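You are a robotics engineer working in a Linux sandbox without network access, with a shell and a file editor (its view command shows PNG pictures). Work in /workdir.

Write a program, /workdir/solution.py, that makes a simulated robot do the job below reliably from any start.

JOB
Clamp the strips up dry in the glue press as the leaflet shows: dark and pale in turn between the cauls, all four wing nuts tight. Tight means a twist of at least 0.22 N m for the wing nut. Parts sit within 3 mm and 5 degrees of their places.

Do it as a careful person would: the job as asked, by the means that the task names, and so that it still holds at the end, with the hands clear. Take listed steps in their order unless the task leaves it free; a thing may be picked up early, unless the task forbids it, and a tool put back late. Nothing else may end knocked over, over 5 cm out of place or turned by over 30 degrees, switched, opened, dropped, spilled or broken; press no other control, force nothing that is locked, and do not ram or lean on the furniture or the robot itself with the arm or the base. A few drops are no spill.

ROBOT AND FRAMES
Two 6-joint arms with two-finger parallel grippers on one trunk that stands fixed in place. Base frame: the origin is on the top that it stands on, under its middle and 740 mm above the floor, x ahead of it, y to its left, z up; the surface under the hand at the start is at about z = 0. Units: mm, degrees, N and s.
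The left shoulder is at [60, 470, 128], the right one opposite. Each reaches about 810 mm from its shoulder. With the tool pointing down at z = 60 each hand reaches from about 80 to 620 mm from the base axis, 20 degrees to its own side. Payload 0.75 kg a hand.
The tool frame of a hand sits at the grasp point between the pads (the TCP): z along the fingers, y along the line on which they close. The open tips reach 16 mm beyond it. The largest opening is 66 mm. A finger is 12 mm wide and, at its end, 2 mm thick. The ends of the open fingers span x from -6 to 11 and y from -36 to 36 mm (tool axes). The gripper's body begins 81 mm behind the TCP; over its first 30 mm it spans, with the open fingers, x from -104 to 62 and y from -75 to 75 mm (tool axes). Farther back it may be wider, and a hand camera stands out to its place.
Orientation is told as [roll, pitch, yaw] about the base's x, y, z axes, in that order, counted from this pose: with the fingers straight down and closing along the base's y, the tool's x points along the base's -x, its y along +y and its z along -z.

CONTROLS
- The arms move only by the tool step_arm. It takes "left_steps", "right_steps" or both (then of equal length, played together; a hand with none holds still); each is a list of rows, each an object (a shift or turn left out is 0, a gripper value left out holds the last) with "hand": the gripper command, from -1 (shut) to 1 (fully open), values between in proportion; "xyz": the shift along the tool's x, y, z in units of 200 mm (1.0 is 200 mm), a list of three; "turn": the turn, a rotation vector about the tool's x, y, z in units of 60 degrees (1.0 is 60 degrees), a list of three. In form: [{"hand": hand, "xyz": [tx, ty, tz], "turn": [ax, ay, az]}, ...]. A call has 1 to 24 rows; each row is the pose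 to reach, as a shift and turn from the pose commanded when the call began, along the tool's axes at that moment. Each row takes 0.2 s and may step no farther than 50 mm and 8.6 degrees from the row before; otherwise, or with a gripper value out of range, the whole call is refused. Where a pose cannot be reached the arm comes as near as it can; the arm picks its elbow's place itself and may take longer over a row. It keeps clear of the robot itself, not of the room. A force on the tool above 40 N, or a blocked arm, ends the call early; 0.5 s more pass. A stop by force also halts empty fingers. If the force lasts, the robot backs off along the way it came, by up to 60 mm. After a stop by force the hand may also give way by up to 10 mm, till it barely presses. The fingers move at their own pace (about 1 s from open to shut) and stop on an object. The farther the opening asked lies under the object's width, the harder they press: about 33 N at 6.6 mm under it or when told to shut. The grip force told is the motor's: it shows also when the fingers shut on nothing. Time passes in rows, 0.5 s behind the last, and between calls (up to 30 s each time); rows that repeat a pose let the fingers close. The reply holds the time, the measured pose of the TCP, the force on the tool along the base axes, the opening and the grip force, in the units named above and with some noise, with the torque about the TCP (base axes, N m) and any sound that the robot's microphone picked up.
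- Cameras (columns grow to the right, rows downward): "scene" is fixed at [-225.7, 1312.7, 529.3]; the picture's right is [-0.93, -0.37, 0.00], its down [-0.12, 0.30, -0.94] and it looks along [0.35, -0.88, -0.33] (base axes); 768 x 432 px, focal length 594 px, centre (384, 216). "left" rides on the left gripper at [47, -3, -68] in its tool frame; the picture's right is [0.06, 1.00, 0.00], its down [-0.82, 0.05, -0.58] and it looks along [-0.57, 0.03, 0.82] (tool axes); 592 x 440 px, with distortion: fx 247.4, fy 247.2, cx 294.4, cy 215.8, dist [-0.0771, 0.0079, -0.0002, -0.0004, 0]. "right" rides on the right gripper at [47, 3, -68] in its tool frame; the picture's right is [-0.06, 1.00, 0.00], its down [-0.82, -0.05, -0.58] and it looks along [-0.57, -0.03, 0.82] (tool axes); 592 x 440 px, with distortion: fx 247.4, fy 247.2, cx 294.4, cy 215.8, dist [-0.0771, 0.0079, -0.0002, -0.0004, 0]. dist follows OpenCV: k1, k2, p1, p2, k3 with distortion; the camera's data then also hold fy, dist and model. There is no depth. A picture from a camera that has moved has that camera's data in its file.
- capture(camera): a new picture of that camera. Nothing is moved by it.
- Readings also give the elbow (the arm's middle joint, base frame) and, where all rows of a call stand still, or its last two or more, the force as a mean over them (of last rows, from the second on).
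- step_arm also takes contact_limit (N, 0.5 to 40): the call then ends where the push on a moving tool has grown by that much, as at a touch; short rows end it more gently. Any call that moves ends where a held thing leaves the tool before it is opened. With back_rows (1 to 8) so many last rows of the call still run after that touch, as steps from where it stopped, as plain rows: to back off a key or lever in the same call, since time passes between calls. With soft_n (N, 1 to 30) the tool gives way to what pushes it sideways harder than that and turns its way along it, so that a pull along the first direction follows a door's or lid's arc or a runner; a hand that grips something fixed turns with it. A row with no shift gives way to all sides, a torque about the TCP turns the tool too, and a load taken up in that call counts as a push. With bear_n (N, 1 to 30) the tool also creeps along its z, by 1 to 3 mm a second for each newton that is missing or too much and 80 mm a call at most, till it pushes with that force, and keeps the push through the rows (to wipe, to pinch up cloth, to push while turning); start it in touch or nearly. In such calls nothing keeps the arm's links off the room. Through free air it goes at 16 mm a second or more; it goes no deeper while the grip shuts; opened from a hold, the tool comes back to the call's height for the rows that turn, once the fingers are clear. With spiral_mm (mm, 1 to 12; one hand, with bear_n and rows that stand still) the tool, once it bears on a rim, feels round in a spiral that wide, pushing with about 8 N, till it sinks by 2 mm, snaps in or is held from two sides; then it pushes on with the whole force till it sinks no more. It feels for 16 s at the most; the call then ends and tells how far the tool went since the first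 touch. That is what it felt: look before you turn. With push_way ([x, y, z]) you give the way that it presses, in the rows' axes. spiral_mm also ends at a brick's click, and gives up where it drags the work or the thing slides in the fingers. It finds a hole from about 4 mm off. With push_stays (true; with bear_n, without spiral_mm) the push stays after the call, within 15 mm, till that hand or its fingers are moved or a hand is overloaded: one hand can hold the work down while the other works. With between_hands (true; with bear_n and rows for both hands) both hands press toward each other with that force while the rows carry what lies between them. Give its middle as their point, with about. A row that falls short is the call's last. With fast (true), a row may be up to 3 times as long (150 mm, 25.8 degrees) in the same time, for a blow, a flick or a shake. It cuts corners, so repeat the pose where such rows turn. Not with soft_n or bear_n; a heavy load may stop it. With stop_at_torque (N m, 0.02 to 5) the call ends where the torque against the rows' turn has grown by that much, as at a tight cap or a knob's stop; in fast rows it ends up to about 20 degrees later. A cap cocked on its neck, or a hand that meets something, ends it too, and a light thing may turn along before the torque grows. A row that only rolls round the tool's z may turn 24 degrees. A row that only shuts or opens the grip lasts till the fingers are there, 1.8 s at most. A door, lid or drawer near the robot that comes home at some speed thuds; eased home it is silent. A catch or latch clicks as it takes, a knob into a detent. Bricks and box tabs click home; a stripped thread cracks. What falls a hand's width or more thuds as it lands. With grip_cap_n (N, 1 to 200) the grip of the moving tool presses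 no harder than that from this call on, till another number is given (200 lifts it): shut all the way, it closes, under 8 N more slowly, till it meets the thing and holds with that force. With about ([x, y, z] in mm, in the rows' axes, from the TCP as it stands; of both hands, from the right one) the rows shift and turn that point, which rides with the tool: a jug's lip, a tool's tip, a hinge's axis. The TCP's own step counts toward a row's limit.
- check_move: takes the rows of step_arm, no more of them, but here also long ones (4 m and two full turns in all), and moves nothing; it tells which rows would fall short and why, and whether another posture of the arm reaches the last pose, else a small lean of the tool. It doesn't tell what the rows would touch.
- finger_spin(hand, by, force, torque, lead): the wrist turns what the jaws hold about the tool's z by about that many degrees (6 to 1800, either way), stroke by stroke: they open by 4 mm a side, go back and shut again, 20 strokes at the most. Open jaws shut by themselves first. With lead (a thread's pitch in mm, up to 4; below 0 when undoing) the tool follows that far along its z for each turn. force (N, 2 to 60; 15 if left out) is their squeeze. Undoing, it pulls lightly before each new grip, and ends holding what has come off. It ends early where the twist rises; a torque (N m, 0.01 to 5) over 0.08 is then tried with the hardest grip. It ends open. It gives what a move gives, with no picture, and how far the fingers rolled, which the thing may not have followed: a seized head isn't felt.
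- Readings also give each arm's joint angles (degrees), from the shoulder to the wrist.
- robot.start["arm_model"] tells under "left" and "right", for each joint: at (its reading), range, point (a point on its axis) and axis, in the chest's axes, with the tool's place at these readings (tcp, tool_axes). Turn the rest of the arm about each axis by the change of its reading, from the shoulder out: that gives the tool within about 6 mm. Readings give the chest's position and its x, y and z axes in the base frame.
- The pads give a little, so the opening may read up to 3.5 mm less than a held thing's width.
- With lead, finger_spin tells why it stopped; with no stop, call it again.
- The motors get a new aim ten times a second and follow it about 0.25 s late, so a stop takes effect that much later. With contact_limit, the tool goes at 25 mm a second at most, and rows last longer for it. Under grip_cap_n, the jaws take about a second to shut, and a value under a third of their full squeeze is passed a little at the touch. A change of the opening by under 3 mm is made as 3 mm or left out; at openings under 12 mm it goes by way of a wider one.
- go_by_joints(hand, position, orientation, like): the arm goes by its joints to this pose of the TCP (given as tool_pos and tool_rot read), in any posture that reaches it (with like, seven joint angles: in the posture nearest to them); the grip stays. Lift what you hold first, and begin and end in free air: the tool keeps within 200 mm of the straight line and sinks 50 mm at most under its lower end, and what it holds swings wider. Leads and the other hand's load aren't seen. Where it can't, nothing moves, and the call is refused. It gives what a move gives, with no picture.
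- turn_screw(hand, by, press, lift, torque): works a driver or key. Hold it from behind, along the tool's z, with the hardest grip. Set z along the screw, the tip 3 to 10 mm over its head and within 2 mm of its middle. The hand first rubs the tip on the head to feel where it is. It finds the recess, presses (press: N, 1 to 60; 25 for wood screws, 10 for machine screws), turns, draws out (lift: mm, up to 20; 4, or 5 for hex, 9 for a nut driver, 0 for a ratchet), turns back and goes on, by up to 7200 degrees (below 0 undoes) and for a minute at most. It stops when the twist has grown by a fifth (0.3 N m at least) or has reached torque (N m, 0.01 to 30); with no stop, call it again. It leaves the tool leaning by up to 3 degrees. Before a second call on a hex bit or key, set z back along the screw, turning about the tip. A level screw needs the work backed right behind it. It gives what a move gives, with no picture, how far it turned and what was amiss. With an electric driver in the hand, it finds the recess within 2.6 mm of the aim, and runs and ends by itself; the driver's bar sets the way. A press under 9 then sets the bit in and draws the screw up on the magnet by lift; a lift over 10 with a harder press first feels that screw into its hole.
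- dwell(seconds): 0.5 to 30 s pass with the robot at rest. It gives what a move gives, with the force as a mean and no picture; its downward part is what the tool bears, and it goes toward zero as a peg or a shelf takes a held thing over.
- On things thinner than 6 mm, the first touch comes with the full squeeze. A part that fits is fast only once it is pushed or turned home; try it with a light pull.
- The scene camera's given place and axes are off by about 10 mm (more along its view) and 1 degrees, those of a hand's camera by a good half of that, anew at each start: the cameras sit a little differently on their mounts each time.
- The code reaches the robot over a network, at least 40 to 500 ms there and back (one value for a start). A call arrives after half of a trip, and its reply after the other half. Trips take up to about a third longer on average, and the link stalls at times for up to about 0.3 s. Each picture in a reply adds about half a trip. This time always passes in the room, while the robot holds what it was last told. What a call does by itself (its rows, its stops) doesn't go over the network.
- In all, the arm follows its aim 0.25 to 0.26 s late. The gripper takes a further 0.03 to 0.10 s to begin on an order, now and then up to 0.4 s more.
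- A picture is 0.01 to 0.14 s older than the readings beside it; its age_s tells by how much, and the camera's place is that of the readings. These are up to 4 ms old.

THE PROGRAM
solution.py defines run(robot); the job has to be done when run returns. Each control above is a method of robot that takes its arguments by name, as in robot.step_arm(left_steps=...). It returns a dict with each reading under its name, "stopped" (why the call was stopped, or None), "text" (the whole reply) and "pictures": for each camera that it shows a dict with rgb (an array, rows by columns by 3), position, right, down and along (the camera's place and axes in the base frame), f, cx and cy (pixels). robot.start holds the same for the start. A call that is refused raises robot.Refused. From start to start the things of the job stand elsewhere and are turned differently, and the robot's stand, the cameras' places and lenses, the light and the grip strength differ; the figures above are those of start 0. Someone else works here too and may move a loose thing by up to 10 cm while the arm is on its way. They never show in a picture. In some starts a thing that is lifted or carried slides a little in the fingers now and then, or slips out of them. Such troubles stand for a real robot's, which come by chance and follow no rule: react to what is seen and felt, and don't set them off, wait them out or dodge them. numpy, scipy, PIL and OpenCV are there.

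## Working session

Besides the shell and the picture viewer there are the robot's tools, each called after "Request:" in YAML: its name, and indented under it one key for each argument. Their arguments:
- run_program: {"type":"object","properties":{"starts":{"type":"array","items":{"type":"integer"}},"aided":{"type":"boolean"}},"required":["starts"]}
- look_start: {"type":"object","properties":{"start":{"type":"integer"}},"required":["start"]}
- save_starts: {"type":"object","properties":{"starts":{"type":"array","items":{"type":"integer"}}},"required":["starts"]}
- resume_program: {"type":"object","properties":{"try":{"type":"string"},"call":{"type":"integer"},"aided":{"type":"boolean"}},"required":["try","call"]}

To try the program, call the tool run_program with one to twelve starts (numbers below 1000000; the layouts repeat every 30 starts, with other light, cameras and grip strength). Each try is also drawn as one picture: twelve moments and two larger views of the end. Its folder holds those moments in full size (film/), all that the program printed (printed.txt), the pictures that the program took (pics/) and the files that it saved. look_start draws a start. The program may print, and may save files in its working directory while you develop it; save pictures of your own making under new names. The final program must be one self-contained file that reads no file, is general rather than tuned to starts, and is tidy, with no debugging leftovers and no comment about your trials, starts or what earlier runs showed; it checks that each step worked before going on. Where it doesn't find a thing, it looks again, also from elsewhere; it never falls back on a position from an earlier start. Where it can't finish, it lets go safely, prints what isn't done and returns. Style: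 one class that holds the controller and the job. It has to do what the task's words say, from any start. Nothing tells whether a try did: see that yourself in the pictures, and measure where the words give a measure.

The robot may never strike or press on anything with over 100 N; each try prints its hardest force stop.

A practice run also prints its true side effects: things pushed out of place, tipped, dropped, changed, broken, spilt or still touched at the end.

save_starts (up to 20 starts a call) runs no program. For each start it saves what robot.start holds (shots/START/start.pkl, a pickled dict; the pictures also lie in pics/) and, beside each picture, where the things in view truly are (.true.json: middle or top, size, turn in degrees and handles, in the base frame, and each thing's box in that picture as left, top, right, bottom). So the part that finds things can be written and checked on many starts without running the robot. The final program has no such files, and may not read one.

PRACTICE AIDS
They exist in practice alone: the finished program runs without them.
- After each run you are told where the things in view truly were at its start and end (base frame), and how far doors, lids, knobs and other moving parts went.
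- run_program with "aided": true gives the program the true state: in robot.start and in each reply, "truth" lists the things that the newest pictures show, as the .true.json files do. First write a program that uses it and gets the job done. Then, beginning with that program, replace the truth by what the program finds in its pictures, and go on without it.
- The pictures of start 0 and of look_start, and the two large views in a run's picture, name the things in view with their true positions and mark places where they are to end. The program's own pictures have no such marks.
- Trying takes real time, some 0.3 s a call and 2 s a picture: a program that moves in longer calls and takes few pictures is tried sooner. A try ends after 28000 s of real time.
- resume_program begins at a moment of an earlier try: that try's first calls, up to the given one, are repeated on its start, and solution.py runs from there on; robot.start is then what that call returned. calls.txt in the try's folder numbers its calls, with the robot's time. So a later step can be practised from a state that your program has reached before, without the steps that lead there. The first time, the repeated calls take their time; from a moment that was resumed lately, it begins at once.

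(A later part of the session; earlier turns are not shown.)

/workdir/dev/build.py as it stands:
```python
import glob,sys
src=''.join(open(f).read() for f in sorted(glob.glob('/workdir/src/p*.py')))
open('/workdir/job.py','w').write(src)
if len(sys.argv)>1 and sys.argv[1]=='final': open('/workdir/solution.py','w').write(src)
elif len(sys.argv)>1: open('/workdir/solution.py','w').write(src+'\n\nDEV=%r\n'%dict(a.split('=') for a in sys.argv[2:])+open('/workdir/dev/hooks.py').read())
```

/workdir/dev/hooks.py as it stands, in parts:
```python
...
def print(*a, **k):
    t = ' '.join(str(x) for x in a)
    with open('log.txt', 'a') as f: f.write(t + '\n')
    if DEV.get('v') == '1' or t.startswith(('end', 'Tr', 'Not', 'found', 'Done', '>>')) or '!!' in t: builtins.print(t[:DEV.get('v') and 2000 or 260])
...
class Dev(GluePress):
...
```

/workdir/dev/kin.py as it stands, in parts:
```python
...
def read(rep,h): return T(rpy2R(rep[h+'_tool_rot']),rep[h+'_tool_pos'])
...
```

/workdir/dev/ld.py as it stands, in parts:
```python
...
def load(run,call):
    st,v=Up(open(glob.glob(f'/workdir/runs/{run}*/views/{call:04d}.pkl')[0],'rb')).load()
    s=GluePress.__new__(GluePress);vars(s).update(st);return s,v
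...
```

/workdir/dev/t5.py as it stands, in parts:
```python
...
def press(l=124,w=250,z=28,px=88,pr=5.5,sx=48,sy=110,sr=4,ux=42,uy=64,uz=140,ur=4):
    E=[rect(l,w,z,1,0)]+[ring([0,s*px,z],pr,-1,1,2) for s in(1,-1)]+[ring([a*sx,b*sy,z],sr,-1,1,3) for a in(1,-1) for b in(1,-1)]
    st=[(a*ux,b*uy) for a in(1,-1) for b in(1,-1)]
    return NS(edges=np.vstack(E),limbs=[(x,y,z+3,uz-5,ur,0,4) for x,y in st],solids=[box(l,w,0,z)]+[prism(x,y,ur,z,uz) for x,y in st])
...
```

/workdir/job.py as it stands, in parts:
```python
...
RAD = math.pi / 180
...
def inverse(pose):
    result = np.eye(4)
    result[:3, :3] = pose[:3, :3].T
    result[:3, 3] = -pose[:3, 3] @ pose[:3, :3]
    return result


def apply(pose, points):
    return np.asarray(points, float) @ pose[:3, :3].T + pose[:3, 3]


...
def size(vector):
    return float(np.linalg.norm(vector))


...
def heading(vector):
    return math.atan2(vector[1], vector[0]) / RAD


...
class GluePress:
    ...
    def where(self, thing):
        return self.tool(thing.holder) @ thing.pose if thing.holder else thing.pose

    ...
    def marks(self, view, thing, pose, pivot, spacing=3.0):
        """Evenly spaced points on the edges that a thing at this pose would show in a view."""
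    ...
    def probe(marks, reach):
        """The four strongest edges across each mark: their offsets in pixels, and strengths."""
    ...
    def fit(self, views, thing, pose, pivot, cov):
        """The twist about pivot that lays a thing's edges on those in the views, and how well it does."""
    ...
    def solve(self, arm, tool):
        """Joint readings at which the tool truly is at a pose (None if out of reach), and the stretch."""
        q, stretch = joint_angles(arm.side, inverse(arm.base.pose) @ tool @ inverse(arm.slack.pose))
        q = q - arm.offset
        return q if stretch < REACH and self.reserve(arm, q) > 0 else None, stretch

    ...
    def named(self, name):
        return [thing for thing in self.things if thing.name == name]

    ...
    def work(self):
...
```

```bash
cd /workdir; ls shots/13 shots/13/pics; python3 -c "
import json
d=json.load(open('shots/13/pics/000_left.true.json'))
print(json.dumps(d)[:1500])"; cat dev/ed.py; cat dev/crop.py; ls dev
```

```text
shots/13:
pics
start.pkl

shots/13/pics:
000_left.json
000_left.png
000_left.true.json
000_right.json
000_right.png
000_right.true.json
000_scene.json
000_scene.png
000_scene.true.json
{"time_s": 0.0, "things": [{"name": "green caul", "centre": [169.0, 89.0, 6.0], "size": [210.0, 44.0, 12.0], "yaw": 0.0, "tilt": 0, "foot_top_z": [0.0, 12.0], "box": [288, -36, 337, 73]}, {"name": "dark strip", "centre": [244.0, 158.0, 5.0], "size": [210.0, 44.0, 10.0], "yaw": 2.0, "tilt": 0, "foot_top_z": [0.0, 10.0], "box": [338, -35, 409, 138]}, {"name": "pale strip", "centre": [280.0, -357.0, 5.0], "size": [210.0, 44.0, 10.0], "yaw": 4.0, "tilt": 0, "foot_top_z": [0.0, 10.0], "box": [-23, 101, 23, 168]}, {"name": "dark strip", "centre": [182.0, 267.0, 5.0], "size": [210.0, 44.0, 10.0], "yaw":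 8.0, "tilt": 0, "foot_top_z": [0.0, 10.0], "box": [430, -30, 514, 96]}, {"name": "pale strip", "centre": [363.0, -464.0, 5.0], "size": [210.0, 44.0, 10.0], "yaw": 10.0, "tilt": 0, "foot_top_z": [0.0, 10.0], "box": [-24, 185, -3, 213]}, {"name": "dark strip", "centre": [424.0, 313.0, 5.0], "size": [210.0, 44.0, 10.0], "yaw": -174.0, "tilt": 0, "foot_top_z": [0.0, 10.0], "box": [425, 114, 481, 197]}, {"name": "pale strip", "centre": [263.0, -576.0, 5.0], "size": [210.0, 44.0, 10.0], "yaw": 162.0, "tilt": 0, "foot_top_z": [0.0, 10.0]}, {"name": "green caul", "centre": [264.0, -287.0, 6.0], "size": [210.0, 44.0, 12.0], "yaw": -2.0, "tilt": 0, "foot_top_z": [0.0, 12.0], "box": [-23, 15, 61, 158]}, {"name": "cross batten", "centre": [331.0, 12.0, 8.0], "size": [116.0, 28.0, 16.0], "yaw": -86.0, "tilt": 0, "foot_top_z": [0.0, 16.0], "box": [193, 105, 290, 138]}, {"name": "cross batten", "ce
import glob
def rep(old,new,count=1):
    hits=[f for f in sorted(glob.glob('/workdir/src/p*.py')) if old in open(f).read()]
    assert len(hits)>=1,('not found',old[:80])
    n=sum(open(f).read().count(old) for f in hits)
    assert count==0 or n==count,('count',n,old[:80])
    for f in hits:
        s=open(f).read().replace(old,new);open(f,'w').write(s)
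def func(name,new):
    """replace a whole def (method or function) by new text"""
    import re
    for f in sorted(glob.glob('/workdir/src/p*.py')):
        s=open(f).read();m=re.search(r'^( *)(@staticmethod\n *)?def '+name+r'\(',s,re.M)
        if m:
            ind=len(m.group(1));L=s[m.start():].split('\n');k=2 if m.group(2) else 1
            while k<len(L) and (not L[k].strip() or len(L[k])-len(L[k].lstrip())>ind):k+=1
            tail='\n'.join(L[k:]);new=new.strip('\n')
            open(f,'w').write(s[:m.start()]+(new+('\n\n' if ind and (tail.startswith(' ') or not tail) else '\n\n\n') if new else '')+tail);return
    raise KeyError(name)
import sys,cv2,glob,numpy as np
# crop.py run x0 y0 x1 y1 scale calls...  (coordinates in the 1x picture); raw=1 env for raw view
import os
run=sys.argv[1];x0,y0,x1,y1=[int(2*float(a)) for a in sys.argv[2:6]];k=float(sys.argv[6]);F=sorted(glob.glob(f'/workdir/runs/{run}*/ov/*.jpg'));S=[]
for a in sys.argv[7:]:
    lo,hi=(a.split('-')*2)[:2];S+=[f for f in F if int(lo)<=int(f[-8:-4])<=int(hi)]
I=[]
for f in S:
    im=cv2.resize(cv2.imread(f)[y0:y1,x0:x1],None,fx=k/2,fy=k/2,interpolation=cv2.INTER_CUBIC);cv2.putText(im,f[-8:-4],(5,20),0,.6,(0,255,255),2);I.append(im)
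cols=max(1,min(len(I),1700//I[0].shape[1]))
while len(I)%cols:I.append(0*I[0])
cv2.imwrite('/workdir/v/m.png',np.vstack([np.hstack(I[i:i+cols]) for i in range(0,len(I),cols)]))
004_start0_C.pkl
004_start0_C2.pkl
004_start3_C.pkl
004_start3_C2.pkl
__pycache__
b1.py
b2.py
b3.py
boxpose.py
build.py
cal3.py
crop.py
e1.py
e10.py
e11.py
e12.py
e13.py
e2.py
e3.py
e4.py
ed.py
fing.pkl
hooks.py
kin.py
l1.py
ld.py
m1.py
m2.py
m3.py
m4.py
mk.py
mot.py
n1.py
n2.py
n3.py
n4.py
n5.py
off1.py
p1.py
sheet.py
sv.py
t1.py
t10.py
t11.py
t12.py
t2.py
t3.py
t4.py
t5.py
t6.py
t7.py
t8.py
t9.py
t_nut.py
vis.py
x1.py
x10.py
x2.py
x3.py
x4.py
x5.py
x6.py
x7.py
x8.py
x9.py
x_self.py
```

```bash
cd /workdir/dev; cat > y1.py <<'EOF'
import types
def show(s, tag):
    T = s.robot.truth or []
    out = []
    for t in s.things:
        if t.holder or t.placed or t is s.press:
            w = s.where(t); c = apply(w, t.shape.centre) if t is not s.press else w[:3, 3]
            cand = [x for x in T if t.name.split()[-1] in x['name']]
            if not cand: continue
            x = min(cand, key=lambda x: size(np.array(x['centre']) - c))
            if size(np.array(x['centre'])[:2] - c[:2]) < 12:
                out.append(f"{t.name}{'*' if t.holder else ''} est {c.round(1)} h{heading(w[:,0]):.1f} z{(w[:2,2]/RAD).round(1)} true {x['centre']} y{x.get('yaw')} t{x.get('tilt')} {x.get('foot_top_z')}")
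    print('##', tag, s.robot.n, *['\n      ' + o for o in out])
old = Dev.check_hold
def ch(s, thing):
    old(s, thing); show(s, 'hold')
Dev.check_hold = ch
n = [0]
oldp = Dev.poke
def pk(s, *a):
    r = oldp(s, *a); n[0] += 1
    if n[0] >= 2: raise KeyboardInterrupt
    return r
Dev.poke = pk
job.work()
EOF
python3 build.py dev resume=/workdir/runs/046_start13/state_06_215.pkl exp=/workdir/dev/y1.py last=7
```

```text
(no output)
```

Request:
resume_program:
  try: "046_start13"
  call: 215
  aided: true

```text
start 13: the program did not end by itself; ended at 490 s after 34 calls; force stops 0; side effects: none; picture: runs/047_start13/film.png
truly, at the start (base frame, mm): green caul middle [169.0, 89.0, 6.0], turned 0.0 degrees; dark strip middle [244.0, 158.0, 5.0], turned 2.0 degrees; pale strip middle [280.0, -357.0, 5.0], turned 4.0 degrees; dark strip middle [182.0, 267.0, 5.0], turned 8.0 degrees; pale strip middle [363.0, -464.0, 5.0], turned 10.0 degrees; dark strip middle [424.0, 313.0, 5.0], turned -174.0 degrees; pale strip middle [263.0, -576.0, 5.0], turned 162.0 degrees; green caul middle [264.0, -287.0, 6.0], turned -2.0 degrees; cross batten middle [331.0, 12.0, 8.0], turned -86.0 degrees; cross batten middle [338.0, -146.0, 8.0], turned -109.0 degrees; guide pin middle [448.0, 40.0, 54.0], turned -90.0 degrees; guide pin middle [448.0, -240.0, 54.0], turned -90.0 degrees; wide washer middle [420.0, -7.0, 28.0], turned -90.0 degrees; wide washer middle [420.0, -69.0, 28.0], turned -90.0 degrees; wide washer middle [420.0, -131.0, 28.0], turned -90.0 degrees; wide washer middle [420.0, -193.0, 28.0], turned -90.0 degrees
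truly, at the end (base frame, mm): green caul middle [169.0, 89.0, 6.0], turned 0.0 degrees; dark strip middle [242.0, -99.0, 45.0], turned -90.0 degrees; pale strip middle [242.0, -100.0, 55.0], turned 90.0 degrees; dark strip middle [241.0, -99.0, 65.0], turned -90.0 degrees; pale strip middle [363.0, -464.0, 5.0], turned 10.0 degrees; dark strip middle [424.0, 313.0, 5.0], turned -174.0 degrees; pale strip middle [263.0, -576.0, 5.0], turned 162.0 degrees; green caul middle [243.0, -100.0, 34.0], turned 90.0 degrees; cross batten middle [331.0, 12.0, 8.0], turned -86.0 degrees; cross batten middle [338.0, -146.0, 8.0], turned -109.0 degrees; guide pin middle [242.0, -11.0, 57.0], turned -124.0 degrees; guide pin middle [242.0, -187.0, 57.0], turned -101.0 degrees; wide washer middle [420.0, -7.0, 28.0], turned -90.0 degrees; wide washer middle [420.0, -69.0, 28.0], turned -90.0 degrees; wide washer middle [420.0, -131.0, 28.0], turned -90.0 degrees; wide washer middle [420.0, -193.0, 28.0], turned -90.0 degrees
end: stage 8 call 249 pics 7 wall 31 cpu 8
```

```bash
cd /workdir; cut -c1-240 runs/047_start13/log.txt
```

```text
== stage 7 persist ['stack', 'dark strip', 60.0] call 215 wall 0 cpu 1
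   [215] plan dark strip: left cost 3.5 gap 4.8 fall 12 open 55 | at [185. 268.  19.] lean 20 q6 107 str 231 -> at [ 244. -100.   79.] lean 20 q6 -21 str 551 (0.9s)
   [218] see dark strip: ok 0.80 n184 twist [ 1.1  -0.61  0.08  0.02  0.   -0.05]
   [220] see dark strip: ok 0.82 n199 twist [ 0.19 -0.1   0.6   0.04  0.05  0.  ]
   [221] settle 1 -> 0.52 (tol 1.2) [-0.7 -0.1  3.8] [-0.4  0.   0.5]
   [223] settle 0 -> 0.40 (tol 0.8) [ 0.1 -0.4 -0.2]
   [224] grip 43.2 force 24.4
   [226] see dark strip held: ok 0.49*/0.49/0.37 n196 twist [ 0.04  0.18 -0.19  0.2  -0.02  0.04]
## hold 226 
      pale strip est [ 244.2 -100.3   55. ] h89.4 z[0. 0.] true [243.0, -101.0, 55.0] y90.0 t0 [50.0, 60.0] 
      green caul est [ 244.3 -100.3   34. ] h-90.3 z[0. 0.] true [243.0, -100.0, 34.0] y90.0 t0 [28.0, 40.0] 
      dark strip est [242.8 -98.6  45. ] h-90.3 z[0. 0.] true [242.0, -99.0, 45.0] y-90.0 t0 [40.0, 50.0] 
      dark strip* est [186.6 268.6  38.6] h7.3 z[-0.  -0.8] true [182.0, 268.0, 38.0] y8.0 t1 [33.0, 43.0] 
      guide pin est [244.7 -11.6  57.5] h-0.0 z[0.4 0. ] true [243.0, -12.0, 57.0] y-124.0 t0 [6.0, 108.0] 
      guide pin est [ 242.8 -187.8   57.6] h0.0 z[-0.9 -0.1] true [242.0, -188.0, 57.0] y-101.0 t1 [6.0, 108.0]
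   [229] see dark strip held: ok 0.64*/0.63/0.64 n196 twist [-0.07  0.22  0.    0.05  0.04 -0.05]
## hold 229 
      pale strip est [ 244.2 -100.3   55. ] h89.4 z[0. 0.] true [243.0, -101.0, 55.0] y90.0 t0 [50.0, 60.0] 
      green caul est [ 244.3 -100.3   34. ] h-90.3 z[0. 0.] true [243.0, -100.0, 34.0] y90.0 t0 [28.0, 40.0] 
      dark strip est [242.8 -98.6  45. ] h-90.3 z[0. 0.] true [242.0, -99.0, 45.0] y-90.0 t0 [40.0, 50.0] 
      dark strip* est [ 242.2 -100.7  132.1] h-91.1 z[ 0.1 -0.2] true [241.0, -99.0, 132.0] y-91.0 t0 [127.0, 138.0] 
      guide pin est [244.7 -11.6  57.5] h-0.0 z[0.4 0. ] true [243.0, -12.0, 57.0] y-124.0 t0 [6.0, 108.0] 
      guide pin est [ 242.8 -187.8   57.6] h0.0 z[-0.9 -0.1] true [242.0, -188.0, 57.0] y-101.0 t1 [6.0, 108.0]
   [231] settle 1 -> 0.59 (tol 1.5) [-0.4  0.4 -3.8] [-0.4  0.1 -0.5]
   [232] see dark strip held: ok 0.65*/0.64/0.65 n196 twist [-0.04  0.06 -0.02  0.01  0.05 -0.02]
## hold 232 
      pale strip est [ 244.2 -100.3   55. ] h89.4 z[0. 0.] true [243.0, -101.0, 55.0] y90.0 t0 [50.0, 60.0] 
      green caul est [ 244.3 -100.3   34. ] h-90.3 z[0. 0.] true [243.0, -100.0, 34.0] y90.0 t0 [28.0, 40.0] 
      dark strip est [242.8 -98.6  45. ] h-90.3 z[0. 0.] true [242.0, -99.0, 45.0] y-90.0 t0 [40.0, 50.0] 
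      dark strip* est [ 242.5 -100.4  120.4] h-91.0 z[0.1 0. ] true [242.0, -98.0, 120.0] y-91.0 t0 [115.0, 126.0] 
      guide pin est [244.7 -11.6  57.5] h-0.0 z[0.4 0. ] true [243.0, -12.0, 57.0] y-124.0 t0 [6.0, 108.0] 
      guide pin est [ 242.8 -187.8   57.6] h0.0 z[-0.9 -0.1] true [242.0, -188.0, 57.0] y-101.0 t1 [6.0, 108.0]
   [241] settle 8 -> 2.01 (tol 0.8) [ 0.4  0.6 -1.4] [-0.2  0.7 -0.9] [-0.6 -0.2  3.5] [ 1.3 -0.2  1.5] [ 0.9  1.  -2.9] [ 1.4 -1.   2.7] [-0.1  0.4 -2.6] [0.7 0.8 0.2] [ 0.6 -1.3  2.4]
   [243] see dark strip held: ok 0.74*/0.74/0.74 n196 twist [-0.03 -0.04 -0.01 -0.01 -0.17 -0.  ]
## hold 243 
      pale strip est [ 244.2 -100.3   55. ] h89.4 z[0. 0.] true [243.0, -100.0, 55.0] y90.0 t0 [50.0, 60.0] 
      green caul est [ 244.3 -100.3   34. ] h-90.3 z[0. 0.] true [243.0, -100.0, 34.0] y90.0 t0 [28.0, 40.0] 
      dark strip est [242.8 -98.6  45. ] h-90.3 z[0. 0.] true [242.0, -99.0, 45.0] y-90.0 t0 [40.0, 50.0] 
      dark strip* est [ 242.2 -100.7  109.5] h-91.1 z[-0.1  0.1] true [241.0, -98.0, 110.0] y-91.0 t0 [104.0, 115.0] 
      guide pin est [244.7 -11.6  57.5] h-0.0 z[0.4 0. ] true [243.0, -12.0, 57.0] y-124.0 t0 [6.0, 108.0] 
      guide pin est [ 242.8 -187.8   57.6] h0.0 z[-0.9 -0.1] true [242.0, -188.0, 57.0] y-101.0 t1 [6.0, 108.0]
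   [243] poke True off [-1.3  -0.93 -4.02] lean 0.2
   [249] see dark strip: ok 0.68 n229 twist [-1.9   1.51 -0.37  0.06  0.25 -0.04]
   [249] see guide pin: ok 0.65 n32 twist [ 0.21 -0.2  -0.06  0.4   0.45 -0.01]
   [249] see guide pin: ok 0.83 n28 twist [ 0.18 -0.19  0.01  0.67  0.14  0.03]
   [249] see dark strip: ok 0.66 n231 twist [ 0.01  0.02 -0.37 -0.03  0.62 -0.01]
   [249] seated dark strip [-1.92  1.57 64.39] lean 1.0
end: stage 8 call 249 pics 7 wall 31 cpu 8
```

```bash
cd /workdir/dev; python3 crop.py 047_start13 170 60 420 330 3.3 220 226 232 243
```

```text
(no output)
```

View /workdir/v/m.png

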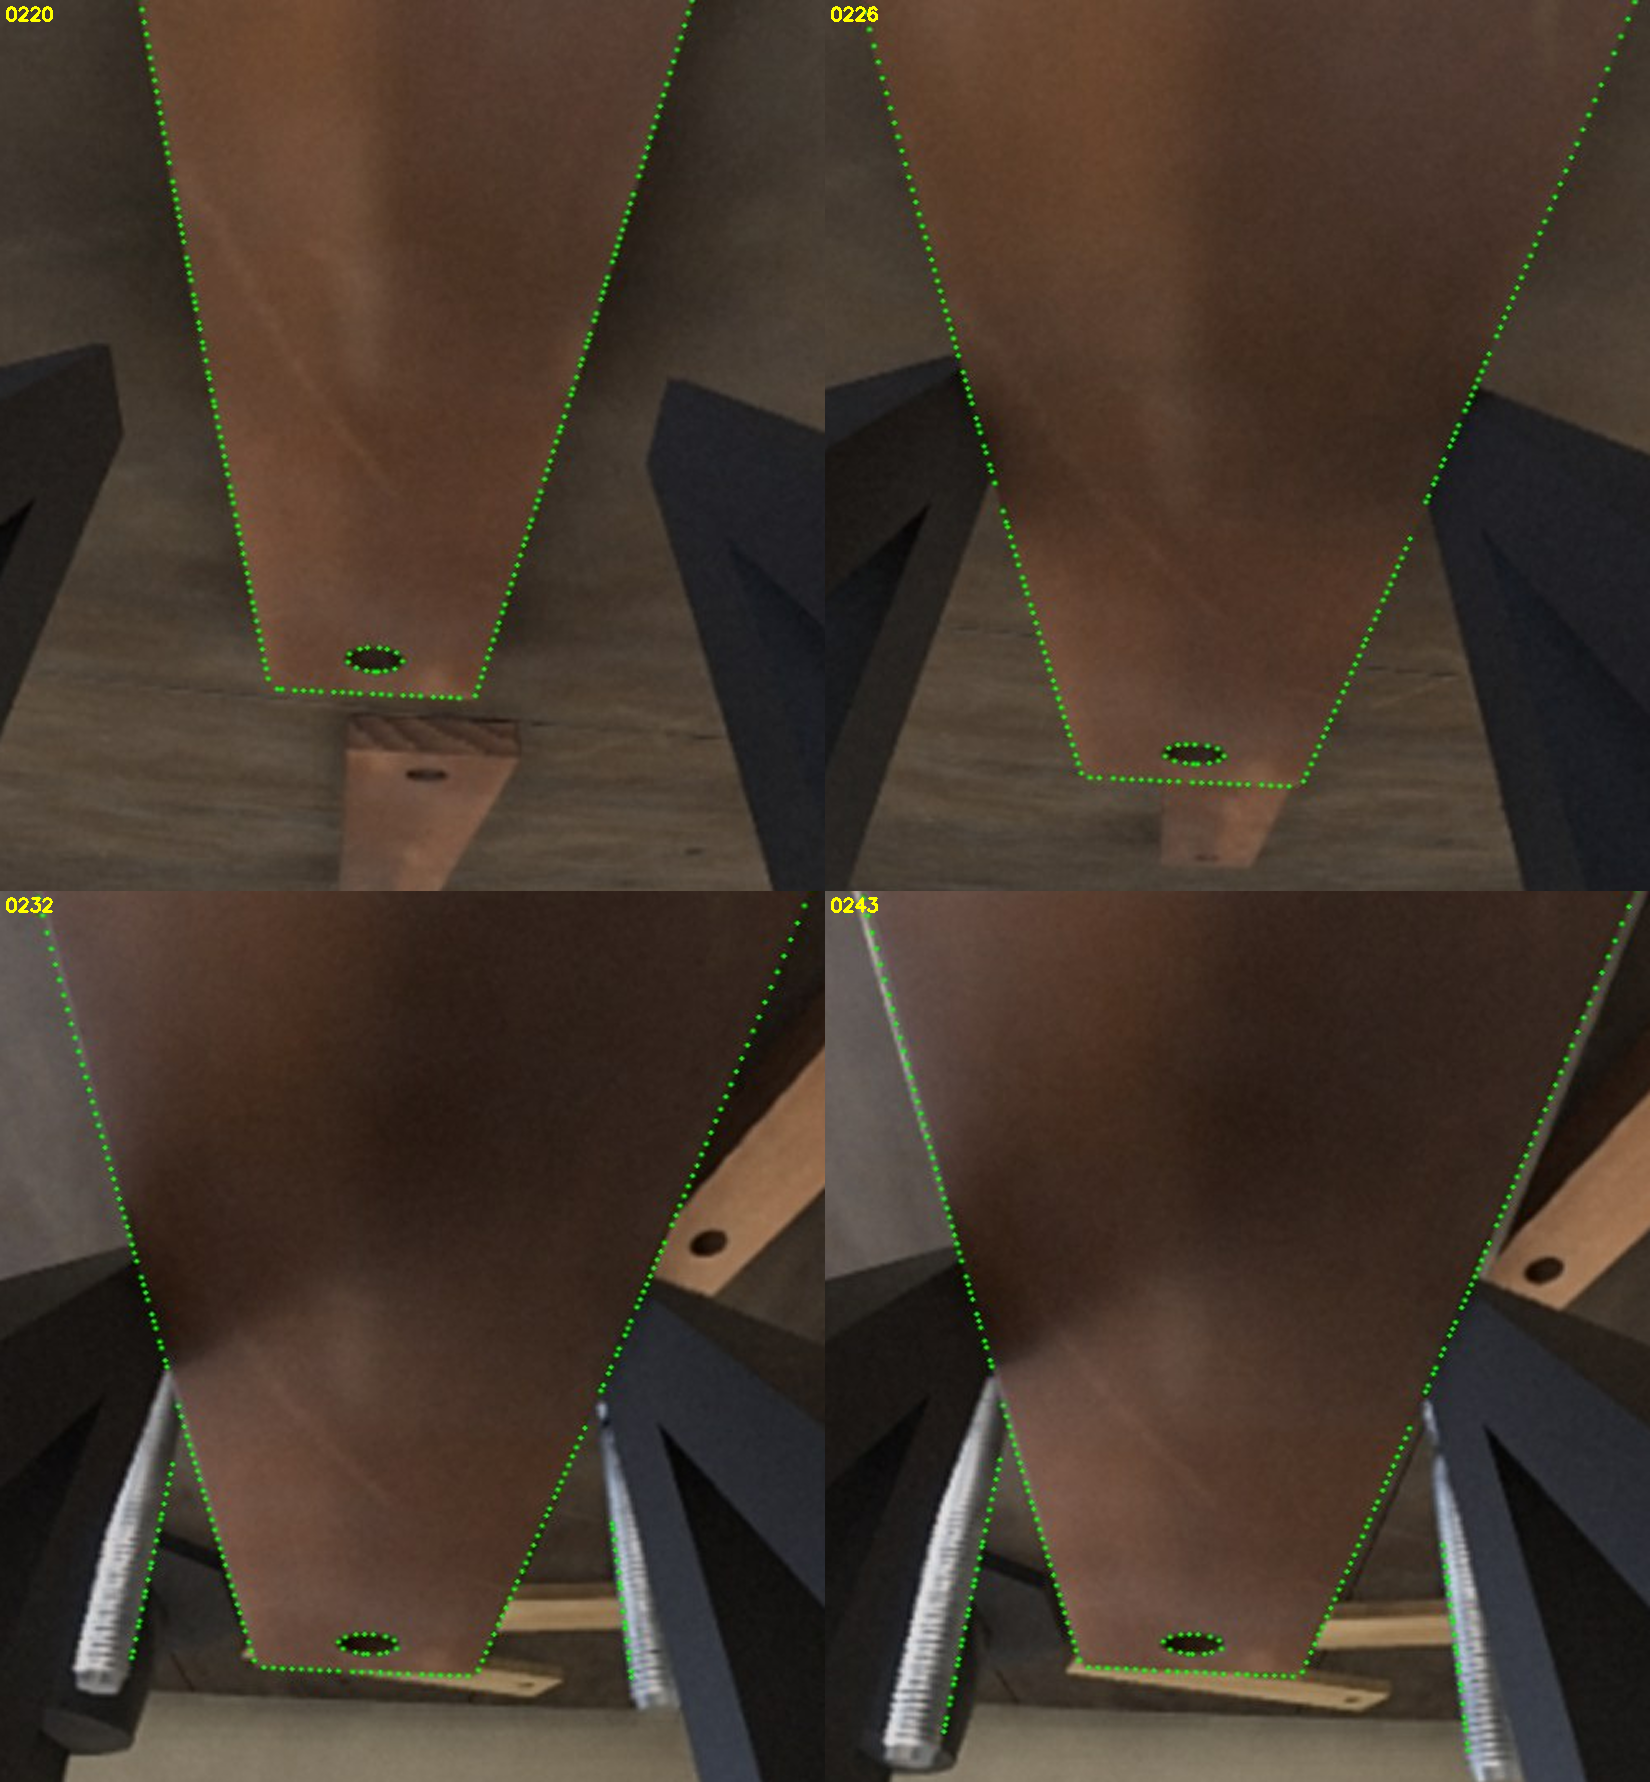

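```bash
cd /workdir; for r in runs/04[0146]_*; do echo "$r $(grep -c 'poke False' $r/log.txt) fails: $(grep 'poke False' $r/log.txt | sed 's/ *\[\([0-9]*\)\].*/\1/' | tr '\n' ' ')"; grep -E "seated (green|dark|pale)" $r/log.txt | sed -E 's/.*seated ([a-z]+) [a-z]+ \[ *([-0-9.]+) +([-0-9.]+) +([-0-9.]+) *\].*/\1(\2,\3)/' | tr '\n' ' '; echo; done; head -c 600 runs/046_start13/printed.txt; head -3 runs/046_start13/calls.txt
```

```text
runs/040_start1 0 fails: 
green(-0.59,0.92) dark(0.88,1.44) pale(0.77,-0.34) dark(0.46,1.36) pale(0.12,-1.) dark(1.05,0.38) pale(-0.26,0.34) green(0.25,-1.01) 
runs/040_start2 0 fails: 
green(-0.11,-0.44) dark(-1.04,-0.32) pale(0.53,-1.87) dark(0.15,0.96) pale(-0.37,-1.16) dark(0.08,2.3) pale(-0.19,-0.51) green(-0.7,-0.85) 
runs/040_start4 0 fails: 
green(0.06,0.74) dark(0.6,0.13) pale(1.17,-0.63) dark(0.79,2.16) pale(2.14,-0.77) dark(0.53,3.68) pale(1.62,-0.88) green(1.72,-1.13) 
runs/040_start5 0 fails: 
green(0.93,0.41) dark(1.34,1.63) pale(1.1,0.3) dark(0.48,1.46) pale(1.1,-0.98) dark(1.35,2.33) pale(0.84,-0.77) green(0.56,0.7) 
runs/041_start10 1 fails: 131 
green(-0.21,-0.63) dark(0.16,0.87) pale(-0.99,0.26) dark(0.38,-0.02) pale(-1.01,0.45) dark(-1.89,1.58) pale(-1.34,0.32) green(-1.1,1.13) 
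runs/041_start5 0 fails: 
green(-0.33,-0.61) dark(0.93,0.94) pale(0.81,-1.67) dark(0.16,0.86) pale(0.88,-1.42) dark(0.5,1.96) pale(-0.21,-1.28) green(-0.09,1.74) 
runs/041_start6 1 fails: 152 
green(1.03,0.21) dark(-0.92,1.33) pale(-1.91,-1.01) dark(-1.68,-1.97) pale(-1.96,0.06) dark(-1.32,-0.17) pale(-1.96,-0.37) green(-1.25,-0.02) 
runs/041_start7 0 fails: 
green(0.66,-0.03) dark(0.8,-0.91) pale(1.58,-1.52) dark(0.96,1.19) pale(-0.15,-1.06) dark(0.09,1.34) pale(0.81,-0.61) green(0.26,-0.72) 
runs/041_start8 1 fails: 186 
green(1.06,-0.81) dark(0.49,0.33) pale(0.14,-0.89) 
runs/041_start9 3 fails: 158 202 853 
green(1.11,-0.74) dark(0.91,0.46) pale(0.59,-1.38) dark(0.02,0.92) pale(1.96,-1.11) dark(0.54,1.1) pale(2.08,-1.5) green(1.85,0.4) 
runs/044_start11 6 fails: 97 113 129 145 169 187 
green(0.64,0.84) dark(0.28,0.32) pale(-0.4,-0.91) dark(0.55,1.79) pale(-0.61,-0.41) dark(-0.7,2.08) pale(-0.82,0.65) green(-1.1,-0.72) 
runs/044_start12 2 fails: 140 153 
green(0.7,-0.65) dark(-0.69,-1.77) pale(1.67,-1.7) dark(0.58,0.97) pale(1.9,-0.31) dark(-0.14,2.33) pale(0.28,-0.24) green(-0.43,-0.83) 
runs/044_start13 0 fails: 
green(0.44,-0.26) 
runs/044_start14 0 fails: 
green(0.44,-0.36) dark(0.86,-1.12) pale(1.32,-1.32) dark(-0.7,-0.13) pale(0.81,-2.22) dark(-1.05,-0.16) pale(-0.77,-0.02) green(-0.76,0.22) 
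runs/044_start15 0 fails: 
green(1.08,-0.55) dark(1.36,0.48) pale(1.63,-1.85) dark(0.51,0.6) pale(1.15,-1.99) dark(1.74,1.68) pale(0.32,-0.44) green(0.63,2.09) 
runs/044_start8 1 fails: 128 
green(0.66,-0.59) dark(-0.92,0.1) pale(-0.22,-0.45) dark(-1.02,-0.65) pale(0.37,-0.69) 
runs/046_start0 0 fails: 
green(0.12,-0.79) dark(-0.65,0.73) pale(-0.65,-0.68) dark(-0.77,0.18) pale(-0.67,-0.64) dark(-0.35,1.44) pale(-0.17,-0.32) green(-0.79,-0.73) 
runs/046_start13 7 fails: 236 248 265 279 291 310 352 
green(0.28,-0.79) dark(-1.2,1.06) pale(0.16,-0.45) dark(-0.16,-0.2) pale(0.49,-1.26) dark(0.59,1.75) pale(-0.12,-1.03) green(0.02,-1.1) 
runs/046_start16 4 fails: 213 285 306 320 
green(1.1,1.08) dark(1.04,-0.36) pale(1.24,-0.93) dark(0.86,0.83) pale(0.6,-1.91) dark(1.62,1.25) pale(1.09,-1.88) green(0.5,-2.58) 
runs/046_start17 0 fails: 
green(0.94,-0.08) dark(-0.87,0.75) pale(-0.06,-0.77) dark(-0.22,-1.39) pale(0.58,-1.66) dark(1.24,1.64) pale(-0.37,-1.05) green(-0.2,1.63) 
runs/046_start18 2 fails: 370 745 
green(-0.35,0.44) dark(0.44,-1.01) pale(1.38,-1.33) dark(0.7,2.34) pale(1.01,0.16) dark(1.43,2.02) pale(0.86,-1.07) green(-0.2,-0.88) 
runs/046_start19 0 fails: 
green(0.43,-0.71) dark(0.64,0.37) pale(-0.82,-1.14) dark(-0.43,-1.9) pale(0.35,-1.06) dark(0.03,0.11) pale(0.41,-2.19) green(-0.55,-0.6) 
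Trying again, as the dark strip does not go in.
>> slid 521 cross batten asked [13.32 -7.7   0.01] got [ 4.05 -3.52  0.04] open 40
   [1053] !! stopped in row 19 (right hand): the held thing left the tool; the commanded pose is now the measured one | []
   [1121] !! stopped in row 14 (right hand): the held thing left the tool; the commanded pose is now the measured one | []
   [1128] !! stopped in row 15 (right hand): the held thing left the tool; the commanded pose is now the measured one | []
>> twists [0.43, 0.37, 0.44, 0.44] z [128.7, 129.4, 129.9, 129.2]
Done: the strips are clamped up an1 3.8 s step_arm
2 6.8 s step_arm
3 11.1 s step_arm
```

```bash
cd /workdir; for r in runs/0[34]*; do n=$(ls $r/views 2>/dev/null | wc -l); [ $n -gt 0 ] && echo $r $n; done; cat dev/ld.py; df -h . | tail -1; sed -n 125,150p src/p2_shapes.py
```

```text
runs/031_start6 18
runs/032_start6 1
runs/033_start6 19
runs/034_start6 87
runs/036_start6 1
runs/037_start6 30
runs/038_start6 20
runs/039_start1 8
runs/039_start3 217
runs/039_start4 119
runs/039_start5 159
runs/043_start8 7
runs/045_start8 9
runs/047_start13 7
import sys,os,glob
src=''.join(open(f).read() for f in sorted(glob.glob('/workdir/src/p*.py')))
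DEV={}
exec(src); exec(open('/workdir/dev/hooks.py').read())
def load(run,call):
    st,v=Up(open(glob.glob(f'/workdir/runs/{run}*/views/{call:04d}.pkl')[0],'rb')).load()
    s=GluePress.__new__(GluePress);vars(s).update(st);return s,v
def loadstate(run,stage):
    st=Up(open(glob.glob(f'/workdir/runs/{run}*/state_{stage:02d}_*.pkl')[0],'rb')).load()
    s=GluePress.__new__(GluePress);vars(s).update(st);return s
print=__import__('builtins').print
def draw(s,v,thing,pose,k=4,pad=25,box=None):
    m=s.marks(v,thing,pose,np.zeros(3));off,st=s.probe(m,3);sh=st*np.exp(-.5*(off/.7)**2);f=sh.sum(1);q=f/(f+.15)*st.max(1)
    x0,y0=np.maximum(m.pixels.min(0)-pad,0).astype(int);x1,y1=(m.pixels.max(0)+pad).astype(int)
    if box: x0,y0,x1,y1=box
    im=cv2.resize(np.ascontiguousarray(v.rgb[y0:y1,x0:x1,::-1]),None,fx=k,fy=k,interpolation=cv2.INTER_CUBIC)
    for u,a in zip((m.pixels-(x0,y0)+.5)*k-.5,q): cv2.circle(im,(int(u[0]*16),int(u[1]*16)),24,(0,int(255*min(1,2*a)),int(255*min(1,2-2*a))),-1,cv2.LINE_AA,4)
    return im
def show(ims,cols=99):
    h=max(i.shape[0] for i in ims);w=max(i.shape[1] for i in ims);cols=min(cols,len(ims))
    I=[np.pad(i,((0,h-i.shape[0]),(0,w-i.shape[1]),(0,0))) for i in ims]
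    while len(I)%cols:I.append(0*I[0])
    cv2.imwrite('/workdir/v/m.png',np.vstack([np.hstack(I[i:i+cols]) for i in range(0,len(I),cols)]))
/dev/vda        252G  7.1G   75G   9% /
    + [ring((x, y, PRESS_TOP), 4, -1, 3) for x in (48, -48) for y in (110, -110)],
    [(x, y, 4, PRESS_TOP + 3, 4, STUD_TOP - 2) for x, y in STUDS])
RACK = make_shape([box((-50, 50), (-160, 160), (0, RACK_TOP)), box((-33, -23), (-112, 112), (RACK_TOP, 26))],
                  outline(100, 320, RACK_TOP))
LEAFLET = make_shape(
    [np.vstack([box((0, 155), (-210, 210), (0, 6)), box((150, 155), (-210, 210), [266])])],
    [line((0, -210, 6), (0, 210, 6), (-1, 0, 0))]
    + [line((0, s * 210, 6), (75, s * 210, 136), (0, s, 0), 2) for s in (1, -1)], spacing=8.0)
MAST = make_shape([post(0, 0, 60, (0, 60)), np.vstack([post(0, 0, 35, [60]), post(-100, 0, 35, [500])])],
                  spacing=10.0)
ARM_FOOT = make_shape([post(0, 0, 115, (0, 22)), post(0, 0, 75, (22, 170))], spacing=10.0)
PALM = make_shape([box((-41, 26), (-78, 78), (-120, -82)), box((-24, 24), (-52, 52), (-84, -66)),
                   box((-38, 38), (-38, 38), (-235, -120)), box((-124, -40), (-23, 23), (-148, -94)),
                   box((43, 61), (-11, 11), (-88, -66))], spacing=10.0)
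FINGER = finger_shape()
HAND_CORNERS = np.vstack([PALM.corners, box((-1.3, 8.5), (-35, 35), [FINGERTIP])])
STRIP, CAUL = plank_shape(210, 44, 10, 88, 5.5), plank_shape(210, 44, 12, 88, 5.5)
BATTEN = plank_shape(116, 28, 16, 42, 5)
PIN, WASHER, NUT = pin_shape(), washer_shape(), nut_shape()


def finger_outline(width):
    """The edges of both fingers that stand out against a bright wall, in the tool frame."""
    edges = []
    for s in (1, -1):
        for start, end, darker in (((-3.31, 0.41, 10), (-19.68, 5.01, -35), (0, 1, 0)),
```

```bash
cd /workdir/dev; cat > y2.py <<'EOF'
exec(open('ld.py').read())
import re
for run in ('039_start3','039_start4','039_start5'):
    log=open(glob.glob(f'/workdir/runs/{run}/log.txt')[0]).read()
    calls=[(int(a),b) for a,b in re.findall(r'\[(\d+)\] seated (green caul|dark strip|pale strip|cross batten)',log)]
    for call,name in calls:
        try: s,v=load(run,call)
        except Exception as e: print('no',call); continue
        s.random=np.random.default_rng(0)
        t=max((t for t in s.named(name) if t.placed),key=lambda t:t.pose[2,3]) if name!='cross batten' else min((t for t in s.named(name) if t.placed),key=lambda t:t.pose[1,3])
        v.arm=next(a for a in s.arms if a.name==v.arm.name)
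        f=s.fit([v],t,t.pose,t.pose[:3,3],np.diag(np.square([2,2,2,1,1,1.])))
        pose=f.pose
        t.placed=False
        m=s.marks(v,t,pose,pose[:3,3],2.0); pol=m.polarity.copy(); m.polarity=0*pol
        t.placed=True
        off,st=s.probe(m,3); k=np.argmax(st*np.exp(-.5*(off/1.2)**2),1); o=off[np.arange(len(k)),k]; w=st[np.arange(len(k)),k]*(np.abs(o)<1.6)
        loc=apply(inverse(pose),m.points); hole=np.abs(m.weights-3)<.01
        side=~hole&(np.abs(np.abs(loc[:,1])-t.shape.width/2)<.01); end=~hole&~side
        eye=apply(inverse(pose),v.camera[:3,3])
        J=np.c_[m.jacobian,pol*~hole,pol*hole]
        P=np.diag(1/np.square([5,5,5,3,.15,1,3,3.]))
        x=np.linalg.solve((J.T*w)@J/.3**2+P,(J.T*w)@o/.3**2)
        print(run,call,name,'eye',eye.round(),'n',side.sum(),end.sum(),hole.sum(),'outline px %.2f hole px %.2f'%(x[6],x[7]),'px/mm %.2f'%(247/size(eye)),'z',round((inverse(s.press.pose)@pose)[2,3]+x[2],2),x[:6])
EOF
python3 y2.py
```

```text
039_start3 160 green caul eye [  1. -61. 225.] n 249 31 21 outline px -0.09 hole px -0.21 px/mm 1.06 z 33.88 [-0.21  0.14  0.78  0.03  0.25 -0.02]
039_start3 187 dark strip eye [ -1. -62. 213.] n 259 34 22 outline px -0.15 hole px 0.32 px/mm 1.11 z 45.24 [-0.13  0.32  0.31 -0.32  0.15 -0.06]
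039_start3 220 pale strip eye [-17.  50. 205.] n 262 40 25 outline px 0.21 hole px -0.22 px/mm 1.17 z 55.18 [ 0.15  0.01 -0.52 -0.04  0.21 -0.01]
039_start3 255 dark strip eye [ -2. -50. 205.] n 265 38 28 outline px 0.12 hole px 0.21 px/mm 1.17 z 65.66 [ 0.08 -0.02 -0.15 -0.   -0.26 -0.  ]
039_start3 283 pale strip eye [ 17. -45. 190.] n 290 48 31 outline px 0.52 hole px 0.30 px/mm 1.26 z 74.57 [ 0.31 -0.23 -1.14  0.25  0.44  0.07]
039_start3 314 dark strip eye [  1.  49. 176.] n 307 63 29 outline px 0.41 hole px 0.84 px/mm 1.35 z 84.84 [ 0.28 -0.17 -0.73  0.05  0.13 -0.  ]
039_start3 344 pale strip eye [ 14. -58. 166.] n 315 67 33 outline px -0.16 hole px -0.60 px/mm 1.40 z 95.05 [-0.07  0.01  0.28  0.02 -0.25  0.02]
039_start3 373 green caul eye [-15.  58. 155.] n 308 70 56 outline px -0.16 hole px -0.30 px/mm 1.49 z 105.98 [-0.05 -0.05  0.19  0.04 -0.29  0.02]
039_start3 399 cross batten eye [  0. -41. 144.] n 210 49 38 outline px -0.40 hole px -0.39 px/mm 1.65 z 120.53 [ 0.06  0.08  0.76 -0.94  0.08  0.01]
039_start3 441 cross batten eye [ -1.  42. 145.] n 209 49 42 outline px -0.33 hole px -0.52 px/mm 1.64 z 120.2 [ 0.05 -0.07  0.6   0.72  0.04  0.02]
039_start4 150 green caul eye [ -1. -33. 235.] n 239 32 19 outline px -0.25 hole px -0.51 px/mm 1.04 z 34.36 [-0.13 -0.1   1.18  0.18 -0.07  0.05]
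039_start4 202 dark strip eye [  1. -35. 222.] n 250 34 20 outline px -0.24 hole px -0.24 px/mm 1.10 z 45.6 [-0.14  0.05  0.89  0.    0.05 -0.03]
039_start4 230 pale strip eye [  0.  33. 214.] n 259 35 18 outline px -0.16 hole px -0.68 px/mm 1.14 z 55.57 [-0.08  0.08  0.57 -0.08 -0.12 -0.  ]
039_start4 257 dark strip eye [ -2.  34. 203.] n 272 38 19 outline px -0.24 hole px 0.04 px/mm 1.20 z 65.29 [-0.03  0.39  0.54 -0.39 -0.04 -0.07]
039_start4 292 pale strip eye [  3.  34. 193.] n 282 44 19 outline px -0.02 hole px -0.54 px/mm 1.26 z 74.85 [-0.    0.02  0.11  0.02 -0.04  0.01]
039_start4 347 dark strip eye [ -1.  27. 182.] n 301 60 28 outline px 0.21 hole px -0.19 px/mm 1.34 z 85.2 [ 0.08  0.03 -0.34 -0.01 -0.04 -0.01]
039_start4 374 pale strip eye [  2.  30. 172.] n 316 68 29 outline px -0.10 hole px -0.51 px/mm 1.42 z 95.1 [-0.02  0.04  0.2  -0.03 -0.14 -0.  ]
039_start5 293 green caul eye [-35. 135. 301.] n 152 21 13 outline px -0.02 hole px 0.08 px/mm 0.74 z 33.19 [ 0.05  0.52 -0.07 -1.2   0.1  -0.54]
039_start5 330 dark strip eye [  33. -132.  289.] n 156 24 17 outline px 0.01 hole px 0.35 px/mm 0.77 z 45.62 [-0.02 -0.16  0.12  0.41 -0.02  0.16]
039_start5 380 pale strip eye [ -1. -28. 214.] n 263 37 24 outline px -0.18 hole px -0.55 px/mm 1.15 z 55.47 [-0.06  0.08  0.61 -0.09 -0.13 -0.  ]
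039_start5 408 dark strip eye [  1. 176. 242.] n 162 33 6 outline px 0.04 hole px 0.43 px/mm 0.83 z 64.7 [ 0.15  0.23 -0.18 -0.29  0.04 -0.21]
039_start5 448 pale strip eye [ -0.  32. 194.] n 284 49 21 outline px -0.23 hole px -0.62 px/mm 1.26 z 75.56 [-0.08  0.08  0.59 -0.04 -0.26 -0.01]
039_start5 495 dark strip eye [  3. 205. 189.] n 169 34 12 outline px 0.06 hole px 0.99 px/mm 0.89 z 86.96 [-0.31 -0.34  0.28  0.46  0.17  0.47]
039_start5 542 pale strip eye [  1. -31. 177.] n 307 66 24 outline px -0.03 hole px -0.74 px/mm 1.37 z 95.1 [-0.01  0.22  0.1  -0.17 -0.07 -0.03]
```

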